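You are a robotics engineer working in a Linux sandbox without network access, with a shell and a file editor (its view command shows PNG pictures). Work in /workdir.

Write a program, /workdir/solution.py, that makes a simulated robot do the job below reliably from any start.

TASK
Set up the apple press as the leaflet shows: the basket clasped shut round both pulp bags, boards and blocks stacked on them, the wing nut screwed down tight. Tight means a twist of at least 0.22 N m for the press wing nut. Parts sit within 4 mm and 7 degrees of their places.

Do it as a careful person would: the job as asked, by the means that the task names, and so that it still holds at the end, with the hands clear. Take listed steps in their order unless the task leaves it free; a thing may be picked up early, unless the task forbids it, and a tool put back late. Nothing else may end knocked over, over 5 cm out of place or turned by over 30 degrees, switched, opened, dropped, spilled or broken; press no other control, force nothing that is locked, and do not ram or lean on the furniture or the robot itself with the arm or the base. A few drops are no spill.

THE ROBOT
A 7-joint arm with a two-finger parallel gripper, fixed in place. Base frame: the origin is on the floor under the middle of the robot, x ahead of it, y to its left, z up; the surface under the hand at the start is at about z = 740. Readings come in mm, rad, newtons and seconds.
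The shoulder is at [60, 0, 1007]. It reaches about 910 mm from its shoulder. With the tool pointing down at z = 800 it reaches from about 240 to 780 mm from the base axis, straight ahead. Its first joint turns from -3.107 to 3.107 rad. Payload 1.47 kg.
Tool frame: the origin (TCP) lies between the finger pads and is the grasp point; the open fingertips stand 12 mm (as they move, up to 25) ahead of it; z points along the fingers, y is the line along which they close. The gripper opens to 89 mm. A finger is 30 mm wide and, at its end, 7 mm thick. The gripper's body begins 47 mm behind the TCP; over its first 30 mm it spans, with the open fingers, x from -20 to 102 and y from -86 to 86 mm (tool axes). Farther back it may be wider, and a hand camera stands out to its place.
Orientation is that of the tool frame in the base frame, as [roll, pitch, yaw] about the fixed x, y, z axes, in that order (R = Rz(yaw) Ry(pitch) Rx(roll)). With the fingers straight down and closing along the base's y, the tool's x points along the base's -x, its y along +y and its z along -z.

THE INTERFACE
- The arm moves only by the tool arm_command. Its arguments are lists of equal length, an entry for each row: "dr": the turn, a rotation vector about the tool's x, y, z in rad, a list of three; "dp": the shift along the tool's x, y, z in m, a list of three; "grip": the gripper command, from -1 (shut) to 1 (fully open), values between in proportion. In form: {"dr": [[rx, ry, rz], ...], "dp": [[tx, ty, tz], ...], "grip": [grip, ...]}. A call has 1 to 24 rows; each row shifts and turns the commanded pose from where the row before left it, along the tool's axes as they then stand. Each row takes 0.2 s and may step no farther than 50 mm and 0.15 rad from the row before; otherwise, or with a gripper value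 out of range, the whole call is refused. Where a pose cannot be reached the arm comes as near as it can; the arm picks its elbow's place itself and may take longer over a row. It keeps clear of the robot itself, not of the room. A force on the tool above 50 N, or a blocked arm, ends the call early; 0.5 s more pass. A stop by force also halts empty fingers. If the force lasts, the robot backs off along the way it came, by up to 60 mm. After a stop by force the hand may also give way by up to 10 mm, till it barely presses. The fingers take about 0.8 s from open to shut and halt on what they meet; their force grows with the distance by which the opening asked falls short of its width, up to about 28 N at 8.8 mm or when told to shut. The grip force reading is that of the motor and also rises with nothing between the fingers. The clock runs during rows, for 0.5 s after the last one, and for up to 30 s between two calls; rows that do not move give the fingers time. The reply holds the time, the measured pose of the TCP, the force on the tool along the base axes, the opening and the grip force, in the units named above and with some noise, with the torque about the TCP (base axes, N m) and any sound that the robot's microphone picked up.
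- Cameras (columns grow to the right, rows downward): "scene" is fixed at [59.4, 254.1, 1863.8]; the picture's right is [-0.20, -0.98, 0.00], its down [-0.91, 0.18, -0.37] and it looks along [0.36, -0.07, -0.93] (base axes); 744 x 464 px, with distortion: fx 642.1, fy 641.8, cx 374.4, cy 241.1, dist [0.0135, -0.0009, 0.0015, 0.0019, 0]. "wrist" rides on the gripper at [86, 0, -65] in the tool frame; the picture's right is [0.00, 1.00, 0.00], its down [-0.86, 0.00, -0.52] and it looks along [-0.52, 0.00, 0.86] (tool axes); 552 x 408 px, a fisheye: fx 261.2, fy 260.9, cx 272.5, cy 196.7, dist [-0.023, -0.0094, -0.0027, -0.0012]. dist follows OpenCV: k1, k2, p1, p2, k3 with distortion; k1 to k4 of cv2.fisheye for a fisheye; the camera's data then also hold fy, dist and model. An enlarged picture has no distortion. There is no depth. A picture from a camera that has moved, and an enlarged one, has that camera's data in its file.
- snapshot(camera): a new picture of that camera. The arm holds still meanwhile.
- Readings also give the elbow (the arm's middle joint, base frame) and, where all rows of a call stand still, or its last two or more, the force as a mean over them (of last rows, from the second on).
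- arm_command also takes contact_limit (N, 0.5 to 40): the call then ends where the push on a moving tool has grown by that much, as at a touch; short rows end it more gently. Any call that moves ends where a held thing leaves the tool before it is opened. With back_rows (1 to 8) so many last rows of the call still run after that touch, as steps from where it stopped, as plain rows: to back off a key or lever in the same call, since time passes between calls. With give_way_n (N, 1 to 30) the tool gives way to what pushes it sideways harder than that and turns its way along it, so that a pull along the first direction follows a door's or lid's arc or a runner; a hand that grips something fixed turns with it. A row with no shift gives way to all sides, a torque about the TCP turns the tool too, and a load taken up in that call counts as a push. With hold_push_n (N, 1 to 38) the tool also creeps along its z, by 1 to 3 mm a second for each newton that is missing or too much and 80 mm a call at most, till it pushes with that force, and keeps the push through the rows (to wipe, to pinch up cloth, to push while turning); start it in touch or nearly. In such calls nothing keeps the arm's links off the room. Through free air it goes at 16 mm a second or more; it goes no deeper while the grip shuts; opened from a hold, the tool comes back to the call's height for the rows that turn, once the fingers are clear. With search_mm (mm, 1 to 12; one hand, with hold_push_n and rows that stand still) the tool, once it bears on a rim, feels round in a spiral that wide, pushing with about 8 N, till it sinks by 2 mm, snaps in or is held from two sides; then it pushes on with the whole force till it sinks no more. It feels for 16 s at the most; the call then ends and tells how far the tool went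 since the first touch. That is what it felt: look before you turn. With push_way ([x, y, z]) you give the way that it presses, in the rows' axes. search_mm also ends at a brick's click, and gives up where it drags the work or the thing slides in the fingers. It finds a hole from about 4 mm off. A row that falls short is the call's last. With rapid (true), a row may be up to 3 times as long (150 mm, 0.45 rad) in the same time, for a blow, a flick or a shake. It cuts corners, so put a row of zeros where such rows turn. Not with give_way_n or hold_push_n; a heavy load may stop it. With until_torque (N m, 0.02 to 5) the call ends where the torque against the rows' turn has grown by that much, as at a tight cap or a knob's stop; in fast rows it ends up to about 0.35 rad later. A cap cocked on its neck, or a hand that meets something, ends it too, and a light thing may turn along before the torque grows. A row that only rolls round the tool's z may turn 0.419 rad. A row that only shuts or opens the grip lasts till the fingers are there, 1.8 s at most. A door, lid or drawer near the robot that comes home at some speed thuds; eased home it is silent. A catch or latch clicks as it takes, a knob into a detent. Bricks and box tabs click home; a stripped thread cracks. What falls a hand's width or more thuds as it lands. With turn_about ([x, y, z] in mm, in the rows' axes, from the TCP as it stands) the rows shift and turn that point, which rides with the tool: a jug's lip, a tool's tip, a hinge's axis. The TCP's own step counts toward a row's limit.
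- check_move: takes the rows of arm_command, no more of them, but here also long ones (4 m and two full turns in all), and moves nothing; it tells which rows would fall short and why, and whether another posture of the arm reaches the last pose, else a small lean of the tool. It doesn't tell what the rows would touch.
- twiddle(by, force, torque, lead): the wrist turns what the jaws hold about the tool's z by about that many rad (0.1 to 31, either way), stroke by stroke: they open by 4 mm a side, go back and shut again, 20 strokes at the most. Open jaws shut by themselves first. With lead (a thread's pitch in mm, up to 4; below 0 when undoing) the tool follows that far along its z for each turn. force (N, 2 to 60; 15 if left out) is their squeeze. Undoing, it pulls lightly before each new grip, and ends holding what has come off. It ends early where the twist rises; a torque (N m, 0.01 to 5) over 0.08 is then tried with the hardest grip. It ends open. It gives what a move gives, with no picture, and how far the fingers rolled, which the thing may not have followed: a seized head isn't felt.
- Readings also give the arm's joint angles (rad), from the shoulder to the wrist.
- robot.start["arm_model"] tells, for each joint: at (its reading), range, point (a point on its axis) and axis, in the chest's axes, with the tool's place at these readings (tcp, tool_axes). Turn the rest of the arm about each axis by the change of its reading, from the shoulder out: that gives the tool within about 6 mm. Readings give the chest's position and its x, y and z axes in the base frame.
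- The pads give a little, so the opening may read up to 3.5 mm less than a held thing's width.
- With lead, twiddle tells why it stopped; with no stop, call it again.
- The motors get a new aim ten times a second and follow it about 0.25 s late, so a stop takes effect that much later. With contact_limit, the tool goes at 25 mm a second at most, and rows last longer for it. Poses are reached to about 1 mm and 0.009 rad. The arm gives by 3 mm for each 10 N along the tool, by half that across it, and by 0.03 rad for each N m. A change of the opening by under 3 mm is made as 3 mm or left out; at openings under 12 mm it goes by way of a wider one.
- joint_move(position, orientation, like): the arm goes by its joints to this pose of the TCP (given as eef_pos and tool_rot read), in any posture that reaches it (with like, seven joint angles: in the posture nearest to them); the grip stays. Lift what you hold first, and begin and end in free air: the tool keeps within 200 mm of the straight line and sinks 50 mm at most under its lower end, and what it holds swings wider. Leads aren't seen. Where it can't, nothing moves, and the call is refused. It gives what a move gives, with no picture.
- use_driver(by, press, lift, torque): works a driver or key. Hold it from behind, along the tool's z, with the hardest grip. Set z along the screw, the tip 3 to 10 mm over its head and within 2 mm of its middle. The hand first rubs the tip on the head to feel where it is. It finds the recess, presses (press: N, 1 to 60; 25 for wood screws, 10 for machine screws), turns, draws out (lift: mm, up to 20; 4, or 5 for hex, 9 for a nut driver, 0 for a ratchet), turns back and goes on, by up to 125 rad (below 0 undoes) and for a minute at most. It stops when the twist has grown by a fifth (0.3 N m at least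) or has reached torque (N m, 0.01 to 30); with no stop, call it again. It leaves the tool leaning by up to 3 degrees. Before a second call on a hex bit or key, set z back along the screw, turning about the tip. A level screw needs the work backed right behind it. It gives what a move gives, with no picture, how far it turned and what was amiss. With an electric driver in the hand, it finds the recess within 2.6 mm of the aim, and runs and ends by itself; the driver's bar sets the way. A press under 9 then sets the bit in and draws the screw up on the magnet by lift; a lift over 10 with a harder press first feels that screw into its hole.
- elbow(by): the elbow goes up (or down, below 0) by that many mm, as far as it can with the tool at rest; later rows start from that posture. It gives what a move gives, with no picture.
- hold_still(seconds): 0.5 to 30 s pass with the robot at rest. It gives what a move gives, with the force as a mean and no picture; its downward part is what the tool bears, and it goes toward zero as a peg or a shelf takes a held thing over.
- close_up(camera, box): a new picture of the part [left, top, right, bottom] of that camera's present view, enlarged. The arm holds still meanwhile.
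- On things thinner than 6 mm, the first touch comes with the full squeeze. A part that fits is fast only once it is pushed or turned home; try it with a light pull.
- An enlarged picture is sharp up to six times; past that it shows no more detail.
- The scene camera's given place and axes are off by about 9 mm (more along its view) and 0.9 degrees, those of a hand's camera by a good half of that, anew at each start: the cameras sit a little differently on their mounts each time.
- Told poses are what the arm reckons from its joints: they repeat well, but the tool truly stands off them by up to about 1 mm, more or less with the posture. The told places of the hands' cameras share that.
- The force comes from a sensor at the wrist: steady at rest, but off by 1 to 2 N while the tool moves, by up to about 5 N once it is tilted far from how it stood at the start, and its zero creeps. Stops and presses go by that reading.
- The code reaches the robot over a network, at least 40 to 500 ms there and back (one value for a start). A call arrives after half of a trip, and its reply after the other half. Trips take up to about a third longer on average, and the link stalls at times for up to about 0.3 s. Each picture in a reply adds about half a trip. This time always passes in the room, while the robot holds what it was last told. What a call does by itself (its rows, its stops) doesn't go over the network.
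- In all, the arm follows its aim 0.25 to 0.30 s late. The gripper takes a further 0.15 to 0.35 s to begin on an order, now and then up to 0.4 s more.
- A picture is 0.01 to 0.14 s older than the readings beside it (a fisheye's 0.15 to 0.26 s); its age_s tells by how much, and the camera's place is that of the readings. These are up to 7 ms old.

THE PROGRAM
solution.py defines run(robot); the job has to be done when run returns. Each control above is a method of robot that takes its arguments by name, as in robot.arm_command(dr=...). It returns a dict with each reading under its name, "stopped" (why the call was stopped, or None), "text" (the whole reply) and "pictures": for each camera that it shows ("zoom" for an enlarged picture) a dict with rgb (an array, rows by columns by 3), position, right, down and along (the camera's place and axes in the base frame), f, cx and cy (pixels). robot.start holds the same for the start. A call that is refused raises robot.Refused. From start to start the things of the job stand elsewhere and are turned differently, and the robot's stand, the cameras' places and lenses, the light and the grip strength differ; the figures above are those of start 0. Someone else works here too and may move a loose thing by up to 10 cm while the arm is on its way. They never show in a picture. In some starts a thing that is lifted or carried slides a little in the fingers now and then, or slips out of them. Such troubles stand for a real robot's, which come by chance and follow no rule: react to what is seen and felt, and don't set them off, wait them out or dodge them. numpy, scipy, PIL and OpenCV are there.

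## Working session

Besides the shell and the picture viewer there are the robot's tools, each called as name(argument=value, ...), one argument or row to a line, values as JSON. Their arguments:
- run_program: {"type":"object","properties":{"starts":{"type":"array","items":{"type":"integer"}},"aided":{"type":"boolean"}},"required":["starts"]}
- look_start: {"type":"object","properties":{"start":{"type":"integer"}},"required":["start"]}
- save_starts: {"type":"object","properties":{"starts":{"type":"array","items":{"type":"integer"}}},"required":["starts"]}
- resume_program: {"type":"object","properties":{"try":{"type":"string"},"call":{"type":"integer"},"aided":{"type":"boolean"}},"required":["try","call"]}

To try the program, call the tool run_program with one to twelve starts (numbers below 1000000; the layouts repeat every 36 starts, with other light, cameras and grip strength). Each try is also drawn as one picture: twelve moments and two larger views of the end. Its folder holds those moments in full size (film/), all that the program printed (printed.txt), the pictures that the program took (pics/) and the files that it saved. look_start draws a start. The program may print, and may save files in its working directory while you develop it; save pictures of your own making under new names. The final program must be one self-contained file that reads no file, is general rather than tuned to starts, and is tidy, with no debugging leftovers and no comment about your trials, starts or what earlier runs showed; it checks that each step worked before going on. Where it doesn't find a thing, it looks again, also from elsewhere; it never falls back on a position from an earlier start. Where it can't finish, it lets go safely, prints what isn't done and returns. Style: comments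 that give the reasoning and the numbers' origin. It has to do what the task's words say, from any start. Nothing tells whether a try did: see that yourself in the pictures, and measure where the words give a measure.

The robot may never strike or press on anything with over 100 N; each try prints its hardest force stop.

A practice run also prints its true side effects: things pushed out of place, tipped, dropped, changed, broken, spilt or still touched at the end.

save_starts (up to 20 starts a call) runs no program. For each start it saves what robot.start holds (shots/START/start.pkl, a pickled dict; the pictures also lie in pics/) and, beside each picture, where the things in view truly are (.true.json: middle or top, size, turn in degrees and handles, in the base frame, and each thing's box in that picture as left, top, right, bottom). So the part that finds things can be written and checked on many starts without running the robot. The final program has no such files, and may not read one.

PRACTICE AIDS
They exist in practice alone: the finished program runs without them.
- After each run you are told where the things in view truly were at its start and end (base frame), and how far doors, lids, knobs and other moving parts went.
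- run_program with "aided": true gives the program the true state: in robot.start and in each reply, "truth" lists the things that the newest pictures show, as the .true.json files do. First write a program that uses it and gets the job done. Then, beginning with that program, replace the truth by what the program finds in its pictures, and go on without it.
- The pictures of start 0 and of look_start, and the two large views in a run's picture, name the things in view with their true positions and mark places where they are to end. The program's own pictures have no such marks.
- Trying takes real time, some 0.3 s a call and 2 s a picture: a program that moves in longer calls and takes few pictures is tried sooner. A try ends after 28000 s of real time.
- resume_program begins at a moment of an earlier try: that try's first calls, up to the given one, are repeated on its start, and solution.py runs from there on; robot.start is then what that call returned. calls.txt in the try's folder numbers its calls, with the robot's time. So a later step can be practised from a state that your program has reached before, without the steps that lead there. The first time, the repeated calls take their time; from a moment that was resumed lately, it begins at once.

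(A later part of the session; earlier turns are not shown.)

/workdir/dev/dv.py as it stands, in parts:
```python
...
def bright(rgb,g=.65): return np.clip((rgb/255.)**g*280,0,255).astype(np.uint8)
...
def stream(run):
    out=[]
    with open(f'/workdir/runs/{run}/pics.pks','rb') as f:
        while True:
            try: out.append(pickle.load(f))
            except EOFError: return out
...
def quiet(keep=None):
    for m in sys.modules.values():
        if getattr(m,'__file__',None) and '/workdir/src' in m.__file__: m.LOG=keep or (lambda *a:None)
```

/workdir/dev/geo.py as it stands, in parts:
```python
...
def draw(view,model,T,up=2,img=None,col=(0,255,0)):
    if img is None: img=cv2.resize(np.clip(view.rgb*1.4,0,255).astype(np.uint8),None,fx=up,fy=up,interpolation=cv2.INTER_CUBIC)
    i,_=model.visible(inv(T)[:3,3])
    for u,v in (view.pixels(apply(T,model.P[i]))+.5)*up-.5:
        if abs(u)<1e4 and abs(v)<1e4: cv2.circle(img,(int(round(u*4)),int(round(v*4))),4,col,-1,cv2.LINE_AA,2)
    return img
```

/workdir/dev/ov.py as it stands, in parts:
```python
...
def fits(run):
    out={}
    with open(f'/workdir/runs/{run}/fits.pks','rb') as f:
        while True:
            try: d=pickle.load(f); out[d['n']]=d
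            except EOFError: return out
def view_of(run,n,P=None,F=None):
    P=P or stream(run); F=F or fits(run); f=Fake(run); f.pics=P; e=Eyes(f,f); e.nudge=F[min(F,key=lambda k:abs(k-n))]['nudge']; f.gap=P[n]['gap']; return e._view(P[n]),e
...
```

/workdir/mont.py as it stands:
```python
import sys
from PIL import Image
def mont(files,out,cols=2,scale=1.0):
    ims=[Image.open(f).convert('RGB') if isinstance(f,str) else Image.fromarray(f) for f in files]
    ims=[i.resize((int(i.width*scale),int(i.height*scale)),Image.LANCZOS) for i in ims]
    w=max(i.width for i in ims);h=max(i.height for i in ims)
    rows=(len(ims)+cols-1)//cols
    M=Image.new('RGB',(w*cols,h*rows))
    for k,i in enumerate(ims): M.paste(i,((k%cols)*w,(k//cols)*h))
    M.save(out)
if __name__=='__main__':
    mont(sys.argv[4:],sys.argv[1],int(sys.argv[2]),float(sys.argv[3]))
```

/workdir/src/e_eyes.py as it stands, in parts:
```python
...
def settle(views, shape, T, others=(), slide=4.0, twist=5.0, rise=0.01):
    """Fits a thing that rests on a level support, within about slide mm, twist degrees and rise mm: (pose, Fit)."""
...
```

```bash
cd /workdir; cat src/h_job.py; cat solution.py dev/probe.py dev/ov.py dev/dv.py dev/lg.sh dev/tr.py
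```

```text
from g_plan import *  # build: drop


# ---------------------------------------------------------------- the job

# What goes where, in the leaflet's order: a kind of part and its seats in the pan's frame. Halves are
# aimed outward by half their play, so that they clear each other, the keys and the spindle.
HALF_TURN = flat(0, 0, 0, np.pi)
STEPS = [(kind, [seat] if kind in ("plate", "nut") else [seat, HALF_TURN @ seat]) for kind, seat in [
    ("basket", flat(0, 1.1, FLOOR)), ("clasp", flat(EYE_X, 0, 99)), ("bag", flat(0, 0.8, FLOOR)),
    ("board", flat(0, 0.6, 130)), ("block", flat(21, 0, 144, np.pi / 2)), ("block", flat(0, 21, 164)),
    ("plate", flat(0, 0, 184)), ("nut", flat(0, 0, SPINDLE_TOP - 2))]]
# How high over its seat a part is lined up: about 10 mm over the rim, eye or spindle that it has to pass.
HOVER = dict(basket=24, clasp=35, bag=104, board=18, block=12, plate=41, nut=12)
# How far a part may be let go over its seat where the fingers do not fit into the basket or between blocks.
MOST_DROP = dict(bag=33, board=9, block=3)
ALOFT = 280.0  # a height over the table that clears the stands (264 mm) before they are known


def flipped(kind):
    return nudged(np.eye(4), SHAPE[kind].middle, np.zeros(3), (0, np.pi, 0))


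def symmetries(kind):
    """The turns after which a part looks the same."""
    turns = [flat(0, 0, 0, rad(a)) for a in range(0, 360, dict(plate=30, nut=30, clasp=180, block=180).get(kind, 360))]
    return turns + [turn @ flipped(kind) for turn in turns if kind in ("bag", "board", "block")]


class Unfinished(Exception):
    """The job cannot go on."""


class Lost(Exception):
    """A part is not where it was thought to be."""


class Job:
    def __init__(self, robot):
        self.arm = Arm(robot)
        self.eyes, self.reach = Eyes(robot, self.arm), self.arm.reach
        self.table, self.ground = TABLE, None
        self.stands, self.loose, self.press = [], [], []

    @property
    def pan(self):
        return self.press[0]

    def others(self, thing=None):
        return [other for other in self.stands + self.loose + self.press if other is not thing]

    def planner(self, but=None):
        return Planner(self.reach, self.table, [other.bulk for other in self.others(but)])

    def fixed(self, but=None):
        """The obstacles round the seats, with the pan as the hollow thing that it is."""
        return [(other.shape, other.T) for other in self.others(but)]

    # ------------------------------------------------------------ getting about and finding things

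    def travel(self, T, height=110.0):
        """Brings the empty hand to T, over everything that stands on the table."""
        way = self.planner().route(self.arm.aim, T, hand(round(self.arm.gap)).skin, 25, height)
        if way is None or self.arm.go(*way, step=45, turn=0.14, rest=2):
            raise Unfinished("the hand found no free way")

    def outlook(self, bearing, r, tilt):
        """A pose 360 mm over the table, well above the stands, with the camera on the far side."""
        return pose((*self.reach.shoulder[:2] + r * np.array([np.cos(bearing), np.sin(bearing)]), TABLE + 360),
                    pointing(bearing, tilt))

    def sweep(self, bearings):
        """Fisheye views by turns of the near and the far part of the table."""
        views = []
        for bearing, (r, tilt) in zip(rad(bearings), itertools.cycle([(350, 0.55), (510, 0.8)])):
            self.travel(self.outlook(bearing, r, tilt), ALOFT)
            views.append(self.eyes.look())
        return views

    def chart(self, views):
        spots = np.array([view.T[:2, 3] for view in views])
        chart = Chart(views, self.table, spots.min(0) - 430, spots.max(0) + 430)
        chart.keep_to_table()
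        return chart

    def learn_pan(self, T):
        """Views the pan from four sides, which tells its pose, the table's height and the camera's turn."""
        views, bearing = [], self.reach.bearing(T[:3, 3])
        for side in (-2.3, -0.8, 0.8, 2.3):
            poses = [self.eyes.facing(apply(T, 70 * UP), bearing + side, tilt, 360) for tilt in (0, 0.15, 0.3, 0.45)]
            poses = [U for U in poses if self.reach.slack(U) > 20 and self.reach.joints(U) is not None]
            if poses:
                self.travel(poses[0], ALOFT)
                views.append(self.eyes.zoom(apply(T, SHAPE["pan"].corners)))
        T, fit = self.eyes.calibrate_on_pan(views, turn_of_keys(views, settle(views, SHAPE["pan"], T, twist=0.1)[0]))
        if len(views) < 3 or fit.support < 0.5:
            raise Unfinished("the pan could not be measured")
        self.press, self.table = [Thing("pan", T)], T[2, 3]

    def survey(self):
        self.eyes.calibrate_on_fingers()
        # The arm starts with its elbow aside and its camera toward itself; all plans assume the elbow up.
        if not any(self.arm.swing(self.outlook(bearing, r, 0.3)) for r in (470, 540, 400) for bearing in (0, 0.4, -0.4)):
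            raise Unfinished("the arm could not raise its elbow")
        views = self.sweep(np.linspace(-42, 94, 9))
        pans = pick_out(self.chart(views), [("pan", 1, [np.eye(4)])], [])
        if not pans:
            raise Unfinished("the pan was not found")
        self.learn_pan(pans[0].T)
        chart = self.chart([self.eyes.frame(view) for view in views])
        self.stands = find_stands(chart, views[1::2])
        chart.leave_out(self.pan, self.stands)
        self.ground = chart
        counts = dict(basket=2, bag=2, holder=1, board=2, nut=1, plate=1, block=4)
        self.loose = pick_out(chart, [(kind, count, [np.eye(4)]) for kind, count in counts.items()], self.others())
        for holder in [thing for thing in self.loose if thing.kind == "holder"]:
            self.loose += [Thing("clasp", holder.T @ flat(x, 0, 4), holder) for x in (-25, 25)]

    def sight(self, thing, slide):
        """Measures a loose part, or the holder that it stands in, from where the hand is."""
        seen = thing.holder or thing
        riders = [other for other in self.loose if other.holder is seen]
        before = seen.T
        view = self.eyes.zoom(apply(seen.T, (seen.shape.corners - seen.shape.middle) * 1.2 + seen.shape.middle))
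        rating = rate(seen, [view], self.others(seen), slide=slide, twist=slide)
        LOG("sight", seen.kind, seen.middle, seen.middle - apply(before, seen.shape.middle), np.array(seen.why) * 100, round(rating, 2)); TRUE(self, seen, view)  # build: drop
        if rating < 0.85:
            raise Lost
        for rider in riders:
            rider.T = seen.T @ inv(before) @ rider.T

    # ------------------------------------------------------------ taking and carrying

    def check_hold(self, g):
        if abs(self.arm.gap - g.width) > 3.5 or "left the tool" in (self.arm.stopped or ""):
            raise Lost

    def take(self, thing, g):
        """Looks at a part, grasps it and lifts it; returns its pose in the tool's frame."""
        arm = self.arm
        arm.jaws(g.opening)
        lookout = self.planner().perch(thing.T @ g.T @ pose(-90 * UP), g.opening, 110)
        if lookout is None:
            raise Unfinished(f"no view of the {thing.kind} is in reach")
        self.travel(lookout)
        self.sight(thing, 4)
        # A last look from just above, since the part may have been moved while the arm came.
        self.travel(shifted(thing.T @ g.T, LIFT * UP), 0)
        self.sight(thing, 2)
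        take = thing.T @ g.T
        arm.go(shifted(take, LIFT * UP))
        if arm.go(take, step=4, contact_limit=5) and arm.T[2, 3] > take[2, 3] + 4:
            raise Lost
        arm.jaws(0)
        held = inv(arm.T) @ thing.T
        self.check_hold(g)
        arm.move(LIFT * UP, step=8)
        self.check_hold(g)
        return held

    def carry(self, thing, g, held, goal):
        body = np.r_[hand(round(g.width)).skin, apply(held, thing.shape.skin)]
        planner = self.planner(thing)
        end = planner.within_reach(goal @ inv(held))
        way = None if end is None else planner.route(self.arm.aim, end, body, 14, 22)
        if way is None:
            raise Unfinished(f"no way to carry the {thing.kind} was found")
        self.arm.go(*way, step=25)
        thing.T = self.arm.T @ held
        self.check_hold(g)

    # ------------------------------------------------------------ setting down

    def find_press(self, view, screens):
        """Fits the pan and what stands on it as one body, so that it is known in the same picture as a part."""
        start = shifted(self.pan.T, (self.table - self.pan.T[2, 3]) * UP)
        parts = [(part, inv(self.pan.T) @ part.T) for part in self.press]

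        def moved(x):
            return shifted(start, x[:3]) @ flat(0, 0, 0, x[3])

        terms = [term(view, part.shape, lambda x, U=U: moved(x) @ U,
                      screens + [(other.shape, other.T) for other in self.press if other is not part])
                 for part, U in parts if part.kind not in ("bag", "clasp")]
        fit = Fit(terms, [2, 2, 0.8, 0.02], 6)
        LOG("  press", moved(fit.x)[:3, 3], fit.x * (1, 1, 1, 57), f"{fit.support:.2f} n{fit.count:.0f}")  # build: drop
        if fit.support < 0.3:
            raise Unfinished("the press is no longer where it was")
        for part, U in parts:
            part.T = moved(fit.x) @ U

    def look_at_press(self, thing):
        return self.eyes.zoom(np.r_[apply(thing.T, thing.shape.corners), apply(self.pan.T, disc(80, 100, 140, 8))])

    def measure(self, thing, g, held):
        """Finds the held part and the press in one picture; returns the part's pose in the tool's frame."""
        self.check_hold(g)
        thing.T = self.arm.T @ held
        view = self.look_at_press(thing)
        tip = fingertip(g.width) * UP

        def slid(x):
            return view.tool @ nudged(held, tip, x[:3], x[3:])

        # Flat pads let a part slide and swing in their plane; only the curved basket wall also twists.
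        twist = 0.04 if thing.kind in ("basket", "nut") else 0.01
        fit = Fit([term(view, thing.shape, slid, self.fixed(thing))], [2, 0.6, 2, 0.01, 0.04, twist], 7)
        thing.T = slid(fit.x)
        LOG("  held", fit.x * (1, 1, 1, 57, 57, 57), "+-", fit.error * (1, 1, 1, 57, 57, 57), f"{fit.support:.2f} n{fit.count:.0f}")  # build: drop
        self.find_press(view, [(thing.shape, thing.T)])
        TRUE(self, thing, view)  # build: drop
        return inv(view.tool) @ thing.T

    def line_up(self, thing, g, held, seat):
        """Hovers the part right over its seat, given in the pan's frame; returns its pose in the tool's frame."""
        for looks in range(4):
            held = self.measure(thing, g, held)
            hover = shifted(self.pan.T @ seat, HOVER[thing.kind] * UP)
            off = norm((apply(hover, thing.shape.corners) - apply(thing.T, thing.shape.corners))[:, :2], axis=1).max()
            self.arm.go(hover @ inv(held), step=10, rest=2)
            if off < 1.5:
                break
        return held

    def lower(self, thing, g, held, goal, drop):
        """Lowers the part till it touches or is drop over its goal; returns how far short of that it stopped."""
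        put = shifted(goal @ inv(held), drop * UP)
        if self.arm.aim[2, 3] < put[2, 3] + 45 or not self.arm.go(shifted(put, 40 * UP), step=4, contact_limit=6):
            self.arm.go(put if drop else shifted(put, -5 * UP), step=2, contact_limit=5)
        self.check_hold(g)
        thing.T = self.arm.T @ held
        LOG("  lowered", round(self.arm.T[2, 3] - put[2, 3], 1), "drop", drop)  # build: drop
        return self.arm.T[2, 3] - put[2, 3]

    def let_go(self):
        self.arm.jaws(self.arm.gap + LET_GO)
        self.arm.move(LIFT * UP, step=8)

    def seat(self, thing, plan, seat, outward):
        """Brings a part to its seat and checks there that it sits right."""
        g, seat = plan.grasp, inv(self.pan.T) @ plan.goal
        held = self.take(thing, g)
        if not outward.any():
            # A part for the spindle first waits aside, so that the camera sees the spindle's top past it.
            outward = -(plan.goal @ g.T)[:3, 0] * (1, 1, 0)
        self.carry(thing, g, held, shifted(plan.goal, 40 * outward + (HOVER[thing.kind] + 8) * UP))
        for _ in range(3):
            held = self.line_up(thing, g, held, seat)
            if self.lower(thing, g, held, self.pan.T @ seat, plan.drop) < 3.5:
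                break
            self.arm.go(shifted(self.pan.T @ seat @ inv(held), HOVER[thing.kind] * UP), step=8)
        else:
            raise Unfinished(f"the {thing.kind} would not go into its place")
        if thing.kind == "nut":
            return self.tighten(thing, held)
        self.let_go()
        thing.T = self.pan.T @ seat
        view = self.look_at_press(thing)
        self.find_press(view, [(thing.shape, thing.T)])
        thing.T, fit = settle([view], thing.shape, self.pan.T @ seat, self.fixed(thing), slide=1, twist=1.5, rise=0.7)
        LOG("  seated", fit.x, f"{fit.support:.2f} n{fit.count:.0f}"); TRUE(self, thing, view)  # build: drop
        self.loose.remove(thing)
        self.press.append(thing)
        thing.holder = None

    def tighten(self, nut, held):
        LOG("TIGHTEN")  # build: drop

    # ------------------------------------------------------------ the steps

    def plan(self, thing, seat):
        """A Plan for a part to a seat in the pan's frame, and the direction from the spindle to that seat."""
        outward = apply(seat, thing.shape.middle) * (1, 1, 0)
        outward = self.pan.T[:3, :3] @ outward / norm(outward) if norm(outward) > 5 else np.zeros(3)
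        goals = [self.pan.T @ seat @ turn for turn in symmetries(thing.kind)]
        return self.planner(thing).plan(thing, grasps(thing.kind), goals, HOVER[thing.kind] * UP,
                                                        self.fixed(thing), MOST_DROP.get(thing.kind, 0)), outward

    def do_step(self, kind, seats):
        seats = list(seats)
        while seats:
            things = sorted((thing for thing in self.loose if thing.kind == kind),
                            key=lambda thing: norm(thing.middle - self.pan.middle))
            if not things:
                raise Unfinished(f"a {kind} was not found")
            thing = things[0]
            plans = [(*self.plan(thing, seat), k) for k, seat in enumerate(seats)]
            plans = [entry for entry in plans if entry[0]]
            if not plans:
                raise Unfinished(f"no way to take the {kind} was found")
            plan, outward, k = min(plans, key=lambda entry: entry[0].cost)
            LOG("==", kind, f"cost {plan.cost:.1f} drop {plan.drop:.0f} tilt {np.degrees(heading(thing.T @ plan.grasp.T)[1]):.0f}", plan.grasp.T[:3, 3])  # build: drop
            self.seat(thing, plan, seats.pop(k), outward)


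def run(robot):
    job = Job(robot)
    job.survey()
    for kind, seats in STEPS:
        job.do_step(kind, seats)
import sys,traceback; sys.path[:0]=['/workdir/src','/workdir/dev']
import h_job, probe
def run(robot):
    try: h_job.run(probe.Spy(robot))
    except Exception as e: h_job.LOG(traceback.format_exc()); print('FAILED',repr(e))
"""practice-only logging against the truth"""
from tr import *
import pickle
NAME={v[0]:k for k,v in KIND.items()}; NAME['holder']='clasp holder'
class Spy:
    def __init__(s,robot): s.r=robot; s.start=robot.start; s.Refused=robot.Refused; STATE['truth']=robot.start.get('truth')
    def __getattr__(s,name):
        def call(**k):
            r=getattr(s.r,name)(**k)
            if r.get('truth'): STATE['truth']=r['truth']
            return r
        return call
def compare(job,thing,view):
    pickle.dump(dict(n=view.number,nudge=job.eyes.nudge,things=[(t.kind,t.T) for t in job.others(thing)+[thing]],press=len(job.press)),open('fits.pks','ab'))
    tr=STATE['truth'] or []; out=[]
    for t in (thing,job.pan):
        c=[u for u in tr if u['name']==NAME[t.kind]]
        if not c or t.kind=='pan' and norm(thing.middle[:2]-t.middle[:2])>130: continue
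        off=dict(pan=(0,0,107),basket=(0,31,47),bag=(0,30,44),board=(0,30.5,7)).get(t.kind,t.shape.middle); m=apply(t.T,off)
        ce=lambda u:np.array(u['centre'])+(apply(flat(0,0,0,rad(u['yaw'])),(0,9,0)) if t.kind=='pan' else 0)
        u=min(c,key=lambda u:norm(ce(u)-m)); out.append(f"{t.kind} {m-ce(u)} y{np.degrees(wrap(2*(yaw_of(t.T)-rad(u['yaw']))))/2:.1f} lean {np.degrees(lean_of(t.T)):.1f}/{u['tilt']}")
    LOG('    #%d err'%view.number,*out)
from dv import *
def fits(run):
    out={}
    with open(f'/workdir/runs/{run}/fits.pks','rb') as f:
        while True:
            try: d=pickle.load(f); out[d['n']]=d
            except EOFError: return out
def view_of(run,n,P=None,F=None):
    P=P or stream(run); F=F or fits(run); f=Fake(run); f.pics=P; e=Eyes(f,f); e.nudge=F[min(F,key=lambda k:abs(k-n))]['nudge']; f.gap=P[n]['gap']; return e._view(P[n]),e
if __name__=='__main__':
    run=sys.argv[1]; P=stream(run); F=fits(run); ims=[]; up=float(sys.argv[2])
    for a in sys.argv[3:]:
        n=int(a.rstrip('r')); v,e=view_of(run,n,P,F); im=cv2.resize(bright(v.rgb,.8),None,fx=up,fy=up,interpolation=cv2.INTER_CUBIC)
        if n in F and not a.endswith('r'):
            th=[(SHAPE[k],inv(v.T)@T) for k,T in F[n]['things'] if k!='stand']
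            for i,(sh,T) in enumerate(th): im=draw(v,sh,T,th[:i]+th[i+1:],up=up,img=im)
        cv2.putText(im,str(n),(5,20),0,.7,(255,0,0),2); ims.append(im)
    mont(ims,'/workdir/tmp/a.png',min(len(ims),max(1,int(1700/552/up))))
import sys; sys.path[:0]=['/workdir/src','/workdir/dev','/workdir']
import pickle, numpy as np, cv2, time
np.set_printoptions(suppress=True,linewidth=200,precision=2)
from f_find import *
from mont import mont
def load(run):
    out=[]
    for p in pickle.load(open(f'/workdir/runs/{run}/pics.pkl','rb')):
        v=View(p); v.pic=p; v.tag=p['tag']; out.append(v)
    return out
def bright(rgb,g=.65): return np.clip((rgb/255.)**g*280,0,255).astype(np.uint8)
def draw(view,shape,T,screens=(),up=1,img=None,col=None):
    if img is None: img=cv2.resize(bright(view.rgb),None,fx=up,fy=up,interpolation=cv2.INTER_CUBIC)
    e=Edges(view,shape,T,screens,1.5)
    if len(e.points):
        ok=(e.strength*np.exp(-0.5*(e.offset/np.maximum(.5*e.scale,1)[:,None])**2)).max(1)>.3
        for (u,v),o in zip((e.pixels+.5)*up-.5,ok):
            cv2.circle(img,(int(round(u*4)),int(round(v*4))),3,col or ((0,255,0) if o else (0,120,255)),-1,cv2.LINE_AA,2)
    return img
def shapefit(terms,build,par,free,widths=(1.5,1,.7,.5,.4)):
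    """terms: (view, shapename, posefn(par), extra) ; build(name,par,extra)->Shape ; free: names. shape params start with 's'"""
    from scipy.spatial import cKDTree
    par=dict(par)
    for width in widths:
        cache={}; Js=[];rs=[];ws=[]
        for v,name,pf,extra in terms:
            key=(name,extra)
            if key not in cache:
                m=build(name,par,extra); D={}
                for k in free:
                    if k.startswith('s'+name+'_'):
                        m2=build(name,{**par,k:par[k]+.01},extra)
                        F=lambda m:np.c_[m.points,10*np.abs(m.along),10*m.owner]
                        j=cKDTree(F(m2)).query(F(m))[1]; d=m2.points[j]-m.points; d-=(d*m2.along[j]).sum(1)[:,None]*m2.along[j]; d[norm(d,axis=1)>.06]=0; D[k]=d
                cache[key]=m,D,cKDTree(m.points)
            m,D,tree=cache[key]; T=pf(par); e=Edges(v,m,T,(),3*width)
            if not len(e.points): continue
            i=tree.query(e.points)[1]; off,q=e.nearest(width); J=np.zeros((len(off),len(free)))
            for c,k in enumerate(free):
                if k in D: J[:,c]=((v.pixels(apply(T,e.points+D[k][i]))-e.pixels)*e.across).sum(1)*100
                elif k[0]!='s':
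                    T2=pf({**par,k:par[k]+.01})
                    if not np.array_equal(T2,T): J[:,c]=e.shifts(T2)*100
            Js.append(J/e.scale[:,None]); rs.append(off/e.scale); ws.append(e.weight*q)
        J,r,w=map(np.concatenate,(Js,rs,ws)); d=np.zeros(len(free))
        for it in range(6):
            rr=r-J@d; W=w/(1+(rr/width)**2)**2; d=np.linalg.solve(J.T@(J*W[:,None])+.5*np.eye(len(d)),J.T@(W*r))
        for c,k in enumerate(free): par[k]+=d[c]
    print('median miss',np.median(np.abs(rr[w>.3])).round(3))
    return par
def pr(par,pre): print({k.split('_')[-1]:round(float(v),2) for k,v in par.items() if k.startswith(pre)})
def survey_of(s):
    par=pickle.load(open('/workdir/tmp/par.pkl','rb')); x=np.array([par[f'c{s}_{i}'] for i in range(6)])+[0,0,1.4,0,0,0]
    V=load(f'008_start{s}')
    for v in V: v.T=v.told@pose(x[:3],x[3:]*.005)
    return V,pickle.load(open(f'/workdir/runs/008_start{s}/truth.pkl','rb'))
import a_geometry,e_eyes,f_find
e_eyes.KEEP=lambda *a:None
def stream(run):
    out=[]
    with open(f'/workdir/runs/{run}/pics.pks','rb') as f:
        while True:
            try: out.append(pickle.load(f))
            except EOFError: return out
class Fake:
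    """replays pictures in order"""
    def __init__(s,run):
        s.pics=stream(run); s.k=1; st=int(run.split('start')[1]); s.start=pickle.load(open(f'/workdir/shots/{st%36}/start.pkl','rb')); s.start['pictures']['wrist']=s.pics[0]
        s.reach=Reach(s.start); s.T=pose(s.start['eef_pos'],Rotation.from_euler('xyz',s.start['tool_rot']).as_matrix()); s.gap=88.7
    def jaws(s,g): s.gap=s.pics[s.k]['gap']; return s.gap
    def snapshot(s,**k): s.gap=s.pics[s.k]['gap']; s.k+=1; p=s.pics[s.k-1]; return {'pictures':{'wrist':p,'zoom':p}}
    close_up=snapshot
def eyes_of(run):
    f=Fake(run); e=Eyes(f,f); e.calibrate_on_fingers(); return e
def quiet(keep=None):
    for m in sys.modules.values():
        if getattr(m,'__file__',None) and '/workdir/src' in m.__file__: m.LOG=keep or (lambda *a:None)
#!/bin/bash
sed -E "s/\{'stopped[^}]*\}//; s/the force on the tool changed by as much as was asked; the commanded pose now lies on the row's line, as far along as the tool got/TOUCH/; s/ +/ /g; s/\[ /[/g; s/ \]/]/g" "$1" | cut -c1-${2:-230}
import sys; sys.path[:0]=['/workdir/src','/workdir/dev','/workdir']
from g_plan import *
import json,pickle
KIND={'press pan':('pan',9),'basket half':('basket',-31),'steel clasp':('clasp',0),'apple pulp bag':('bag',-30),'half-moon board':('board',-30.5),'press block':('block',0),'thrust plate':('plate',0),'press wing nut':('nut',0)}
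def parts_of(truth):
    out=[]
    for t in truth:
        if t['name'] in KIND:
            k,dy=KIND[t['name']]; out.append((k,flat(*t['centre'][:2],t['foot_top_z'][0],rad(t['yaw']))@flat(0,dy,0)))
    return out
def truth_of(s):
    out=[]
    for cam in('scene','wrist'):
        for t in json.load(open(f'/workdir/shots/{s}/pics/000_{cam}.true.json'))['things']:
            if not any(u['name']==t['name'] and u['centre']==t['centre'] for u in out): out.append(t)
    return out
def holder_of(parts):
    c=[T for k,T in parts if k=='clasp']
    if len(c)<2: return []
    m=(c[0][:3,3]+c[1][:3,3])/2; return [(SHAPE['holder'],flat(m[0],m[1],740,yaw_of(c[0])))]
def slots(kind):
    pi=np.pi
    return dict(basket=[[flat(0,0,42,a)] for a in(0,pi)],bag=[[flat(0,0,42,a)] for a in(0,pi)],board=[[flat(0,0,130,a)] for a in(0,pi)],
      clasp=[[flat(x,0,99,a) for a in(0,pi)] for x in(72,-72)],
      block=[[flat(x,0,144,a) for a in(pi/2,-pi/2)] for x in(21,-21)],block2=[[flat(0,y,164,a) for a in(0,pi)] for y in(21,-21)],
      plate=[[flat(0,0,184,rad(a)) for a in range(0,360,45)]],nut=[[flat(0,0,215,rad(a)) for a in range(0,360,45)]])[kind]
```

```bash
cd /workdir; export OMP_NUM_THREADS=1 OPENBLAS_NUM_THREADS=1; cd dev; python ov.py 015_start2 1.5 20 21r; ls ../runs; ls ../start0/pics
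```

```text
002_start0
004_start0
005_start0
006_start17
007_start2
008_start1
008_start11
008_start13
008_start16
008_start18
008_start3
008_start5
008_start8
009_start0
010_start0
011_start0
012_start2
013_start1
013_start18
013_start21
013_start5
013_start7
013_start8
014_start2
015_start2
000_scene.json
000_scene.png
000_wrist.json
000_wrist.png
```

View /workdir/tmp/a.png

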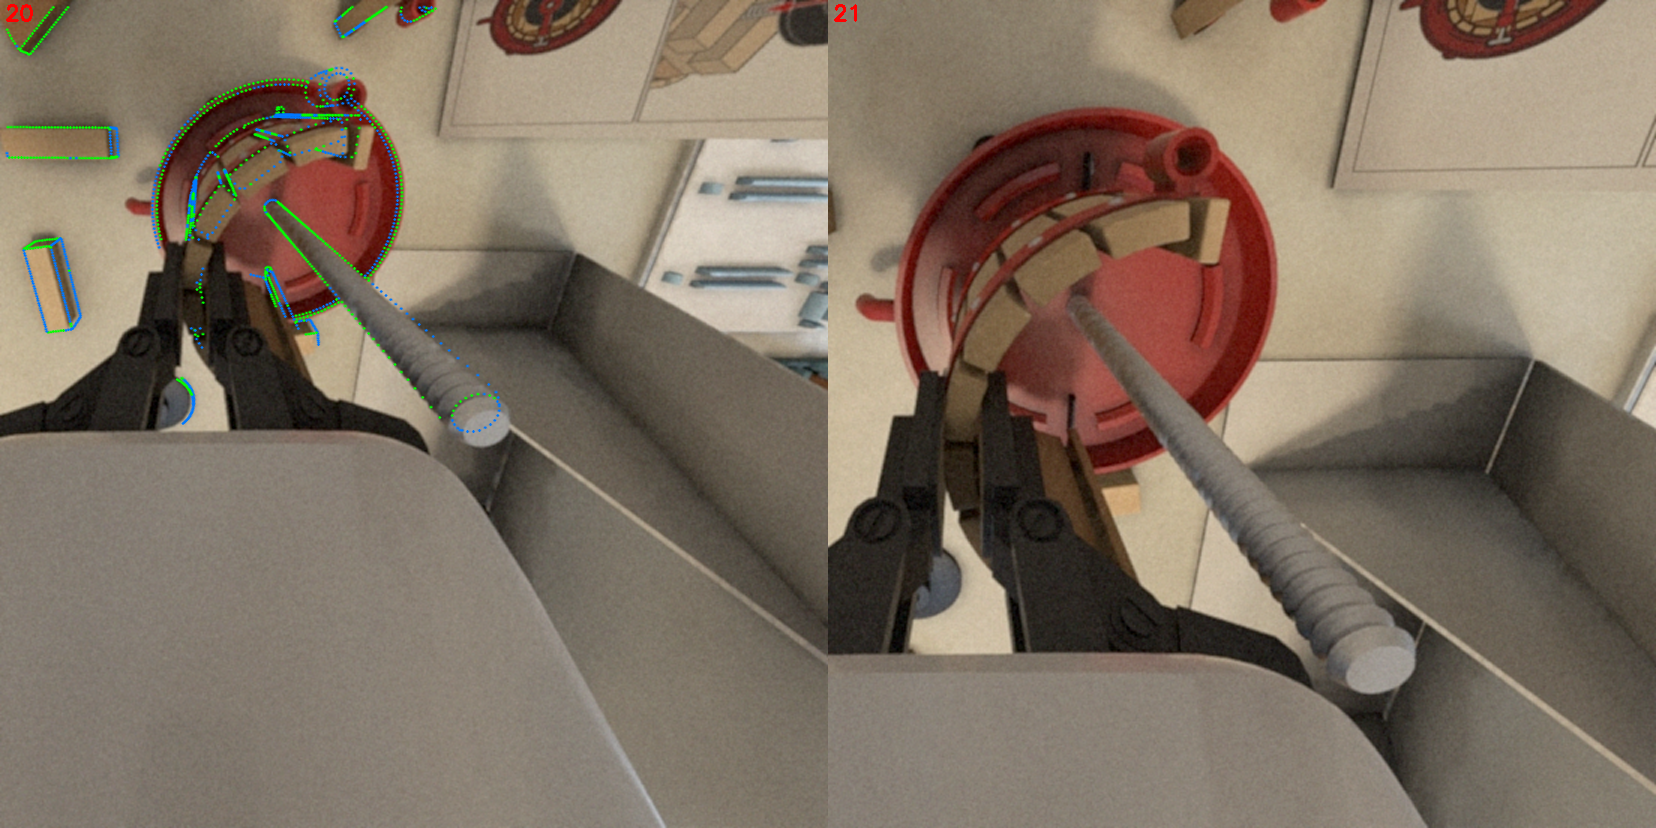

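View /workdir/start0/pics/000_scene.png

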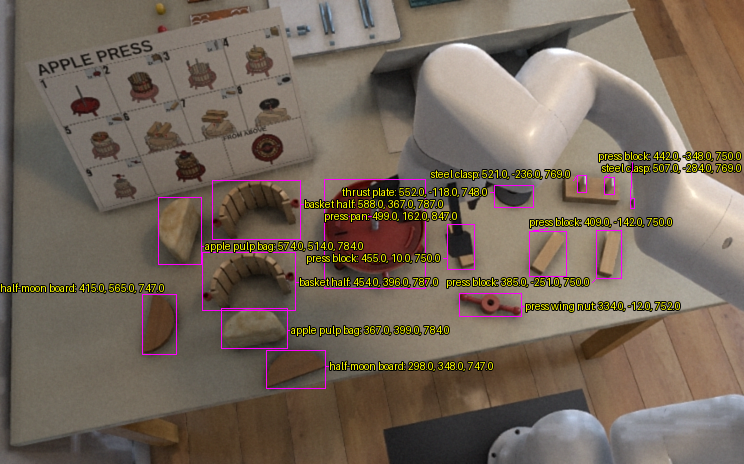

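```bash
cd /workdir; bash dev/lg.sh runs/015_start2/log.txt 170 | grep -v "^ [0-9]" | tail -42; cd dev; python -c "
from ov import *
P=stream('015_start2')
for n in (18,20,21): print({k:v for k,v in P[n].items() if k not in ('rgb','truth')})
print([t for t in P[20]['truth'] if t['name'] in('basket half','press pan')])
"
```

```text
 #20 err basket [-0.6 1.6 -3.3] y2.3 lean 3.8/3 pan [-0.2 -0.9 -2.8] y-0.1 lean 0.0/0
 held [0.4 -0.2 -1.4 -0.3 -3. 1.4] +- [0.2 0.1 0.4 0.2 0.2 0.1] 0.36 n286
 press [560. -1.6 739.8] [0.2 -0.7 0.8 -0.2] 0.71 n479
 #21 err basket [-0.7 -0.7 -1.7] y1.4 lean 3.1/1 pan [-0. -1.6 -0.2] y-0.3 lean 0.0/0
 held [1.7 -0.3 -2.1 0.6 -0.1 0.2] +- [0.2 0.1 0.4 0.2 0.2 0.1] 0.32 n279
 press [560. -1.4 738.7] [-0. 0.3 -0.4 0.3] 0.54 n457
 #22 err basket [-1.1 0.3 0.4] y1.7 lean 0.6/2 pan [-0. -1.4 -1.3] y0.0 lean 0.0/0
 lowered 10.1 drop 0.0
 held [0.1 -0.1 -0.8 0.4 0. -0.2] +- [0.2 0.1 0.4 0.2 0.2 0.1] 0.33 n280
 press [560. -1.3 737.4] [0.1 0.1 -1.7 -0.4] 0.54 n456
 #23 err basket [-1.8 0.1 0.6] y1.2 lean 0.4/3 pan [0. -1.3 -2.6] y-0.4 lean 0.0/0
 held [-0. 0.3 0.1 -0.2 -0.6 -0.2] +- [0.2 0.1 0.4 0.2 0.2 0.1] 0.33 n273
 press [560. -1.2 737.2] [0. 0.1 -1.9 0.2] 0.53 n459
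 #24 err basket [-1.5 0.7 1.1] y1.8 lean 1.1/3 pan [0. -1.2 -2.8] y-0.1 lean 0.0/0
 held [-0.6 -0.2 0.8 0.4 4.4 -1.9] +- [0.2 0.1 0.5 0.2 0.2 0.1] 0.34 n318
 press [560.2 -1.4 738.3] [0.2 -0.2 -0.7 0.2] 0.52 n430
 #25 err basket [-1.1 2.8 0.8] y3.8 lean 4.0/3 pan [0.2 -1.4 -1.7] y0.1 lean 0.0/0
 held [0.7 0.1 -1.1 -0.9 -3.6 1.9] +- [0.2 0.1 0.4 0.2 0.1 0.2] 0.36 n287
 press [560.1 -1.5 739.9] [-0.2 -0.2 0.8 -0.3] 0.70 n483
 #26 err basket [-0.9 0.1 2.] y1.8 lean 3.5/3 pan [0.1 -1.5 -0.1] y-0.1 lean 0.0/0
 lowered 7.0 drop 0.0
 held [1.2 -0.4 -0.1 0.1 -1.5 -0.3] +- [0.2 0.1 0.4 0.2 0.2 0.1] 0.31 n269
 press [560. -1.6 739.3] [-0.1 -0. 0.3 -0.6] 0.53 n454
 #27 err basket [-1.6 1.6 2.3] y2.0 lean 2.1/2 pan [-0. -1.6 -0.7] y-0.7 lean 0.0/0
 held [0.3 -0.2 0.7 0.1 0.2 0.3] +- [0.2 0.1 0.4 0.2 0.2 0.1] 0.29 n277
 press [560.2 -1.1 738.3] [0.2 0.5 -0.7 0.1] 0.53 n448
 #28 err basket [-2. 2.3 1.7] y1.3 lean 0.3/3 pan [0.2 -1.1 -1.7] y-0.6 lean 0.0/0
 lowered 12.0 drop 0.0
Traceback (most recent call last):
 File "solution.py", line 4, in run
 try: h_job.run(probe.Spy(robot))
 ~~~~~~~~~^^^^^^^^^^^^^^^^^^
 File "/workdir/src/h_job.py", line 300, in run
 job.do_step(kind, seats)
 ~~~~~~~~~~~^^^^^^^^^^^^^
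 File "/workdir/src/h_job.py", line 293, in do_step
 self.seat(thing, plan, seats.pop(k), outward)
 ~~~~~~~~~^^^^^^^^^^^^^^^^^^^^^^^^^^^^^^^^^^^^
 File "/workdir/src/h_job.py", line 253, in seat
 raise Unfinished(f"the {thing.kind} would not go into its place")
h_job.Unfinished: the basket would not go into its place

{'position': array([511.2, 130.3, 951.2]), 'right': array([-1., -0.,  0.]), 'down': array([-0. ,  1. ,  0.3]), 'along': array([-0. ,  0.3, -1. ]), 'f': 303.0, 'cx': 164.9, 'cy': 247.4, 'age_s': 0.197, 'gap': 25.8}
{'position': array([500. ,  52.4, 990.9]), 'right': array([1., 0., 0.]), 'down': array([ 0. , -1. ,  0.2]), 'along': array([ 0. , -0.2, -1. ]), 'f': 194.1, 'cx': 135.5, 'cy': 135.5, 'age_s': 0.216, 'gap': 9.9}
{'position': array([502.6,  59.4, 987.2]), 'right': array([ 1., -0.,  0.]), 'down': array([-0. , -1. ,  0.3]), 'along': array([-0. , -0.3, -1. ]), 'f': 289.5, 'cx': 98.0, 'cy': 209.4, 'age_s': 0.205, 'gap': 9.9}
[{'name': 'press pan', 'centre': [551.0, 0.0, 847.0], 'size': [182.0, 212.0, 215.0], 'yaw': -90.0, 'tilt': 0, 'foot_top_z': [740.0, 955.0]}, {'name': 'basket half', 'centre': [528.0, -1.0, 854.0], 'size': [157.0, 62.0, 94.0], 'yaw': 89.0, 'tilt': 3, 'foot_top_z': [802.0, 905.0]}, {'name': 'basket half', 'centre': [606.0, 198.0, 787.0], 'size': [157.0, 62.0, 94.0], 'yaw': -57.0, 'tilt': 0, 'foot_top_z': [740.0, 834.0]}]
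```

```bash
cd /workdir/dev; export OMP_NUM_THREADS=1 OPENBLAS_NUM_THREADS=1; cat > t6.py <<'E'
from ov import *
quiet()
run='015_start2'; P=stream(run); F=fits(run)
for n in (20,21,22):
    v,e=view_of(run,n,P,F); th=F[n]['things']; bas=th[-1][1]; pan=[T for k,T in th if k=='pan'][0]
    print(n,pan[:3,3])
    for z in np.arange(736,742.1,1):
        T=pan.copy(); T[2,3]=z
        T2,fit=settle([v],SHAPE['pan'],T,[(SHAPE['basket'],bas)],slide=1,twist=.5)
        print('  ',z,T2[:3,3],round(fit.support,2))
    if n==20:
        T=pan.copy(); T[2,3]=740
        T2,fit=settle([v],SHAPE['pan'],T,[(SHAPE['basket'],bas)],slide=1,twist=.5)
        a=draw(v,SHAPE['pan'],inv(v.T)@T2,up=3); b=draw(v,SHAPE['pan'],inv(v.T)@pan,up=3)
        cv2.imwrite('/workdir/tmp/a.png',np.hstack([a[100:950,250:1100],b[100:950,250:1100]])[...,::-1])
E
python t6.py
```

```text
20 [559.8  -0.9 737.2]
   736.0 [560.   -0.9 736. ] 0.49
   737.0 [559.9  -0.9 737. ] 0.5
   738.0 [559.6  -1.  738. ] 0.5
   739.0 [559.9  -1.3 739. ] 0.49
   740.0 [559.8  -1.5 740. ] 0.5
   741.0 [559.5  -1.5 741. ] 0.46
   742.0 [559.   -1.5 742. ] 0.41
21 [560.   -1.6 739.8]
   736.0 [559.6  -1.6 736. ] 0.6
   737.0 [559.4  -1.5 737. ] 0.58
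   738.0 [560.   -1.5 738. ] 0.53
   739.0 [560.3  -1.5 739. ] 0.65
   740.0 [559.9  -1.6 740. ] 0.71
   741.0 [559.6  -1.8 741. ] 0.64
   742.0 [559.7  -2.  742. ] 0.54
22 [560.   -1.4 738.7]
   736.0 [560.1  -1.1 736. ] 0.55
   737.0 [560.   -1.1 737. ] 0.54
   738.0 [559.8  -1.2 738. ] 0.54
   739.0 [559.8  -1.4 739. ] 0.54
   740.0 [559.9  -1.5 740. ] 0.53
   741.0 [559.7  -1.6 741. ] 0.5
   742.0 [559.4  -1.6 742. ] 0.45
```

View /workdir/tmp/a.png

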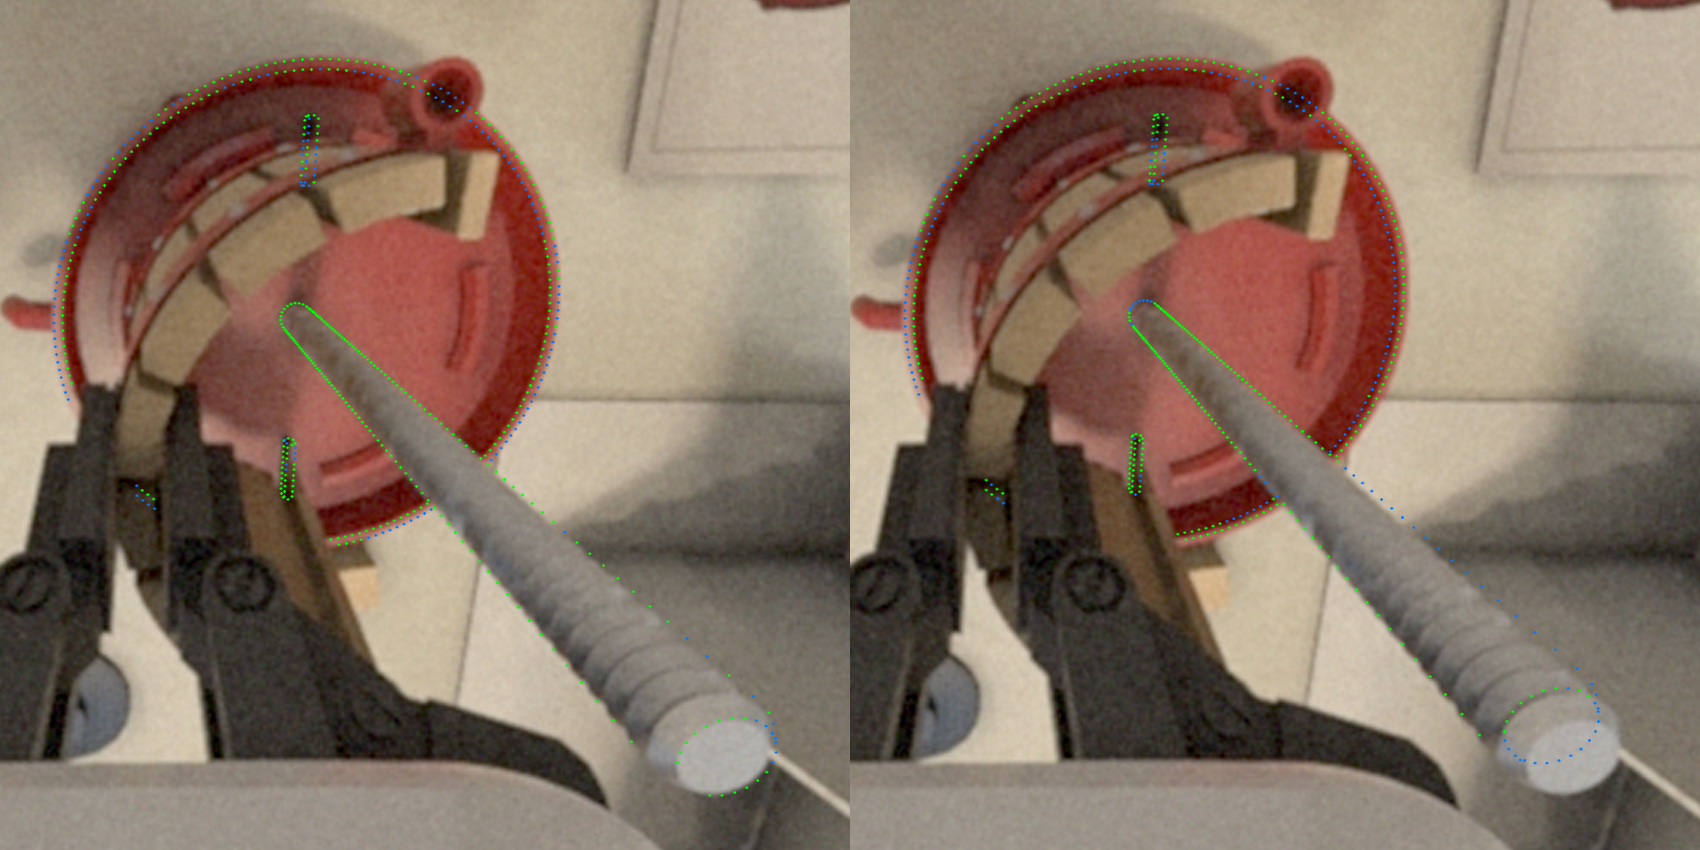

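```bash
cd /workdir/dev; export OMP_NUM_THREADS=1 OPENBLAS_NUM_THREADS=1; python ov.py 015_start2 1.5 17 18; bash lg.sh ../runs/015_start2/log.txt 170 | grep -v "^ [0-9]" | tail -54 | head -13
```

```text
 found plate [461.4 -227.7 747.1] 3 lean 0 [77.7 56.9 93.5] 1.18
 found nut [391.5 -394.9 751.1] -98 lean 0 [52.4 58.7 79.9] 0.93
== basket cost 0.1 drop 0 tilt 15 [-6.5 58. 98.1]
sight basket [483.2 190. 786.1] [-2.8 -1.4 0.] [82.8 45.8 40.3] 1.15
 #17 err basket [-1.7 0. -0.9] y0.2 lean 0.0/0
sight basket [483.4 190.7 786.1] [0.2 0.6 0.] [76.8 47.3 33.4] 1.1
 #18 err basket [-1.5 0.7 -0.9] y0.1 lean 0.0/0
 held [0.2 -0.8 1. -0.1 -3. 1.1] +- [0.2 0.2 0.5 0.2 0.2 0.2] 0.36 n263
 press [559.2 -1.3 738.6] [-0.1 -0.5 -0.5 -0.4] 0.54 n516
 #19 err basket [-0.6 -1.6 -2.1] y1.4 lean 3.1/1 pan [-0.8 -1.3 -1.4] y-0.6 lean 0.0/0
 held [0. -0.2 1.1 0.5 4. -1.6] +- [0.2 0.2 0.4 0.2 0.2 0.1] 0.31 n316
 press [559.8 -0.9 737.2] [0.5 0.4 -1.9 0.4] 0.51 n426
 #20 err basket [-0.6 1.6 -3.3] y2.3 lean 3.8/3 pan [-0.2 -0.9 -2.8] y-0.1 lean 0.0/0
```

View /workdir/tmp/a.png

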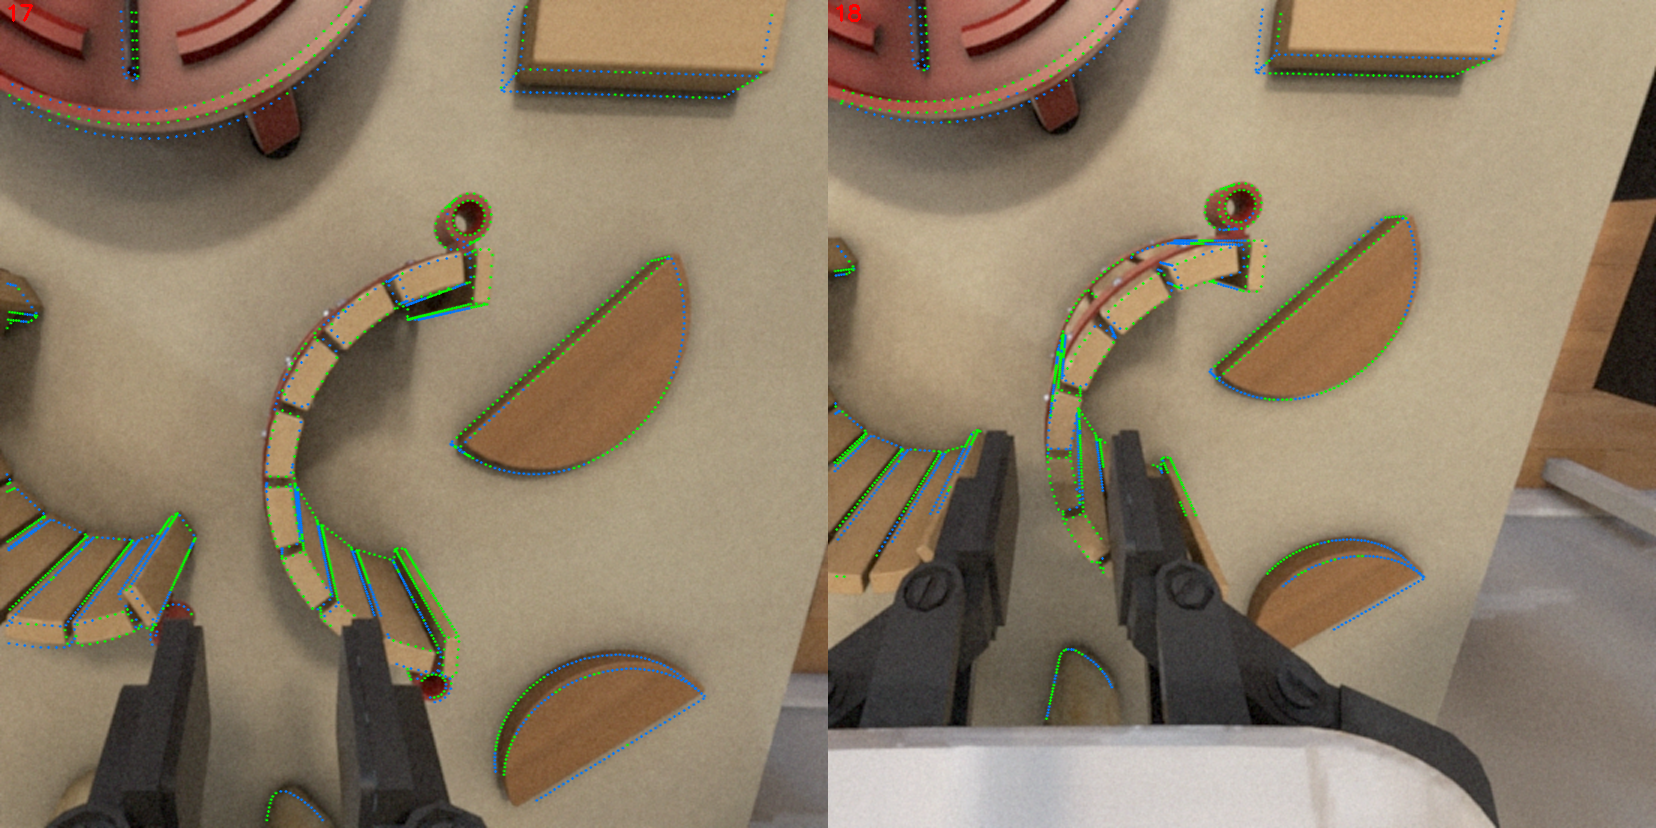

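```bash
cd /workdir/dev; export OMP_NUM_THREADS=1 OPENBLAS_NUM_THREADS=1; python - <<'E'
from ov import *
P=stream('015_start2')
up=lambda im,f:cv2.resize(bright(im,.8),None,fx=f,fy=f,interpolation=cv2.INTER_CUBIC)
a=up(P[21]['rgb'][70:280,60:280],4)[:840,:840]
Q=stream('015_start2'); b=up(P[17]['rgb'][320:480,0:160],5.25)[:840,:840]
cv2.imwrite('/workdir/tmp/a.png',np.hstack([a,b])[...,::-1])
E
cat meas.py | head -50; ls ../runs/009_start0 ../runs/012_start2
```

```text
import sys; sys.path.insert(0,'/workdir/dev'); sys.path.insert(0,'/workdir')
from geo import *
import pickle
from mont import mont
def joint(items,x0,free,reaches=(4,3,2,1.5,1,.7,.7),verbose=True):
    """items: list of (view, modelfn(x), posefn(x,view)) ; x dict. shape derivatives by nearest-edge matching of fixed topology"""
    x=dict(x0)
    for reach in reaches:
        cache={}
        def M(fn,x,key):
            if (fn,key) not in cache: cache[(fn,key)]=fn(x)
            return cache[(fn,key)]
        Js=[];rs=[];ws=[]
        for v,fn,pf in items:
            m=M(fn,x,None); T=pf(x,v); e=edges(v,m,T,reach)
            if e is None: continue
            P0=m.P[e['i']]
            def res(P,T,x):
                uv=v.pixels(apply(T,P)); 
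                if 'df' in x: uv=(uv-[v.cx,v.cy])*(1+x['df'])+[v.cx,v.cy]+np.array([x.get('du',0),x.get('dv',0)])
                return ((uv-e['uv'])*e['n']).sum(1)/e['sc']
            r=res(P0,T,x); J=np.zeros((len(r),len(free)))
            for k,name in enumerate(free):
                y=dict(x); h=1e-3 if name[0]!='s' else 0.02; y[name]+=h; P=P0
                if name[0]=='s':
                    if not name.startswith('s'+fn.__name__+'_'): continue
                    key=(fn,name,'P')
                    if key not in cache:
                        m2=fn(y)
                        D=np.linalg.norm(m.P[:,None]-m2.P[None],axis=2)+30*(1-np.abs(m.t@m2.t.T))+10*(m.own[:,None]!=m2.own[None])
                        j=D.argmin(1); d=m2.P[j]-m.P; d-=(d*m2.t[j]).sum(1)[:,None]*m2.t[j]; d[np.linalg.norm(d,axis=1)>0.1]=0; cache[key]=d
                    P=P0+cache[key][e['i']]
                J[:,k]=(res(P,pf(y,v),y)-r)/h
            Js.append(J);rs.append(r);ws.append(e['w']*e['q'])
        J=np.concatenate(Js);r=np.concatenate(rs);w=np.concatenate(ws); d=np.zeros(len(free))
        for it in range(6):
            rr=r+J@d; W=w/(1+(rr/(0.3*reach))**2)**2
            d=-np.linalg.solve(J.T@(J*W[:,None])+np.eye(len(free))*.3,J.T@(W*r))
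        for k,name in enumerate(free): x[name]+=d[k]
        if verbose: print(reach,'med|r| %.3f'%np.median(np.abs(rr[w>.3])),'n',len(r))
    return x
HE=['hx','hy','hz','ha','hb','hc']
def he(x): return nudge(np.array([x[k] for k in HE])*[1,1,1,.005,.005,.005])
def onflat(n): return lambda x,v: inv(v.told@he(x))@flat(x[n+'x'],x[n+'y'],x.get(n+'z',x['tz']),np.radians(x.get(n+'a',0)))
def load(run):
    P=pickle.load(open(f'/workdir/runs/{run}/pics.pkl','rb')); return [View(p) for p in P]
def show(items,x,out,cols=3,up=1):
    mont([draw(v,fn(x),pf(x,v),up) for v,fn,pf in items],out,cols)
def pr(x,keys): print({k:round(float(x[k]),2) for k in keys})
../runs/009_start0:
calls.txt
film.png
log.txt
printed.txt
solution.py

../runs/012_start2:
calls.txt
film.png
log.txt
pics.pkl
printed.txt
solution.py
truth.pkl
```

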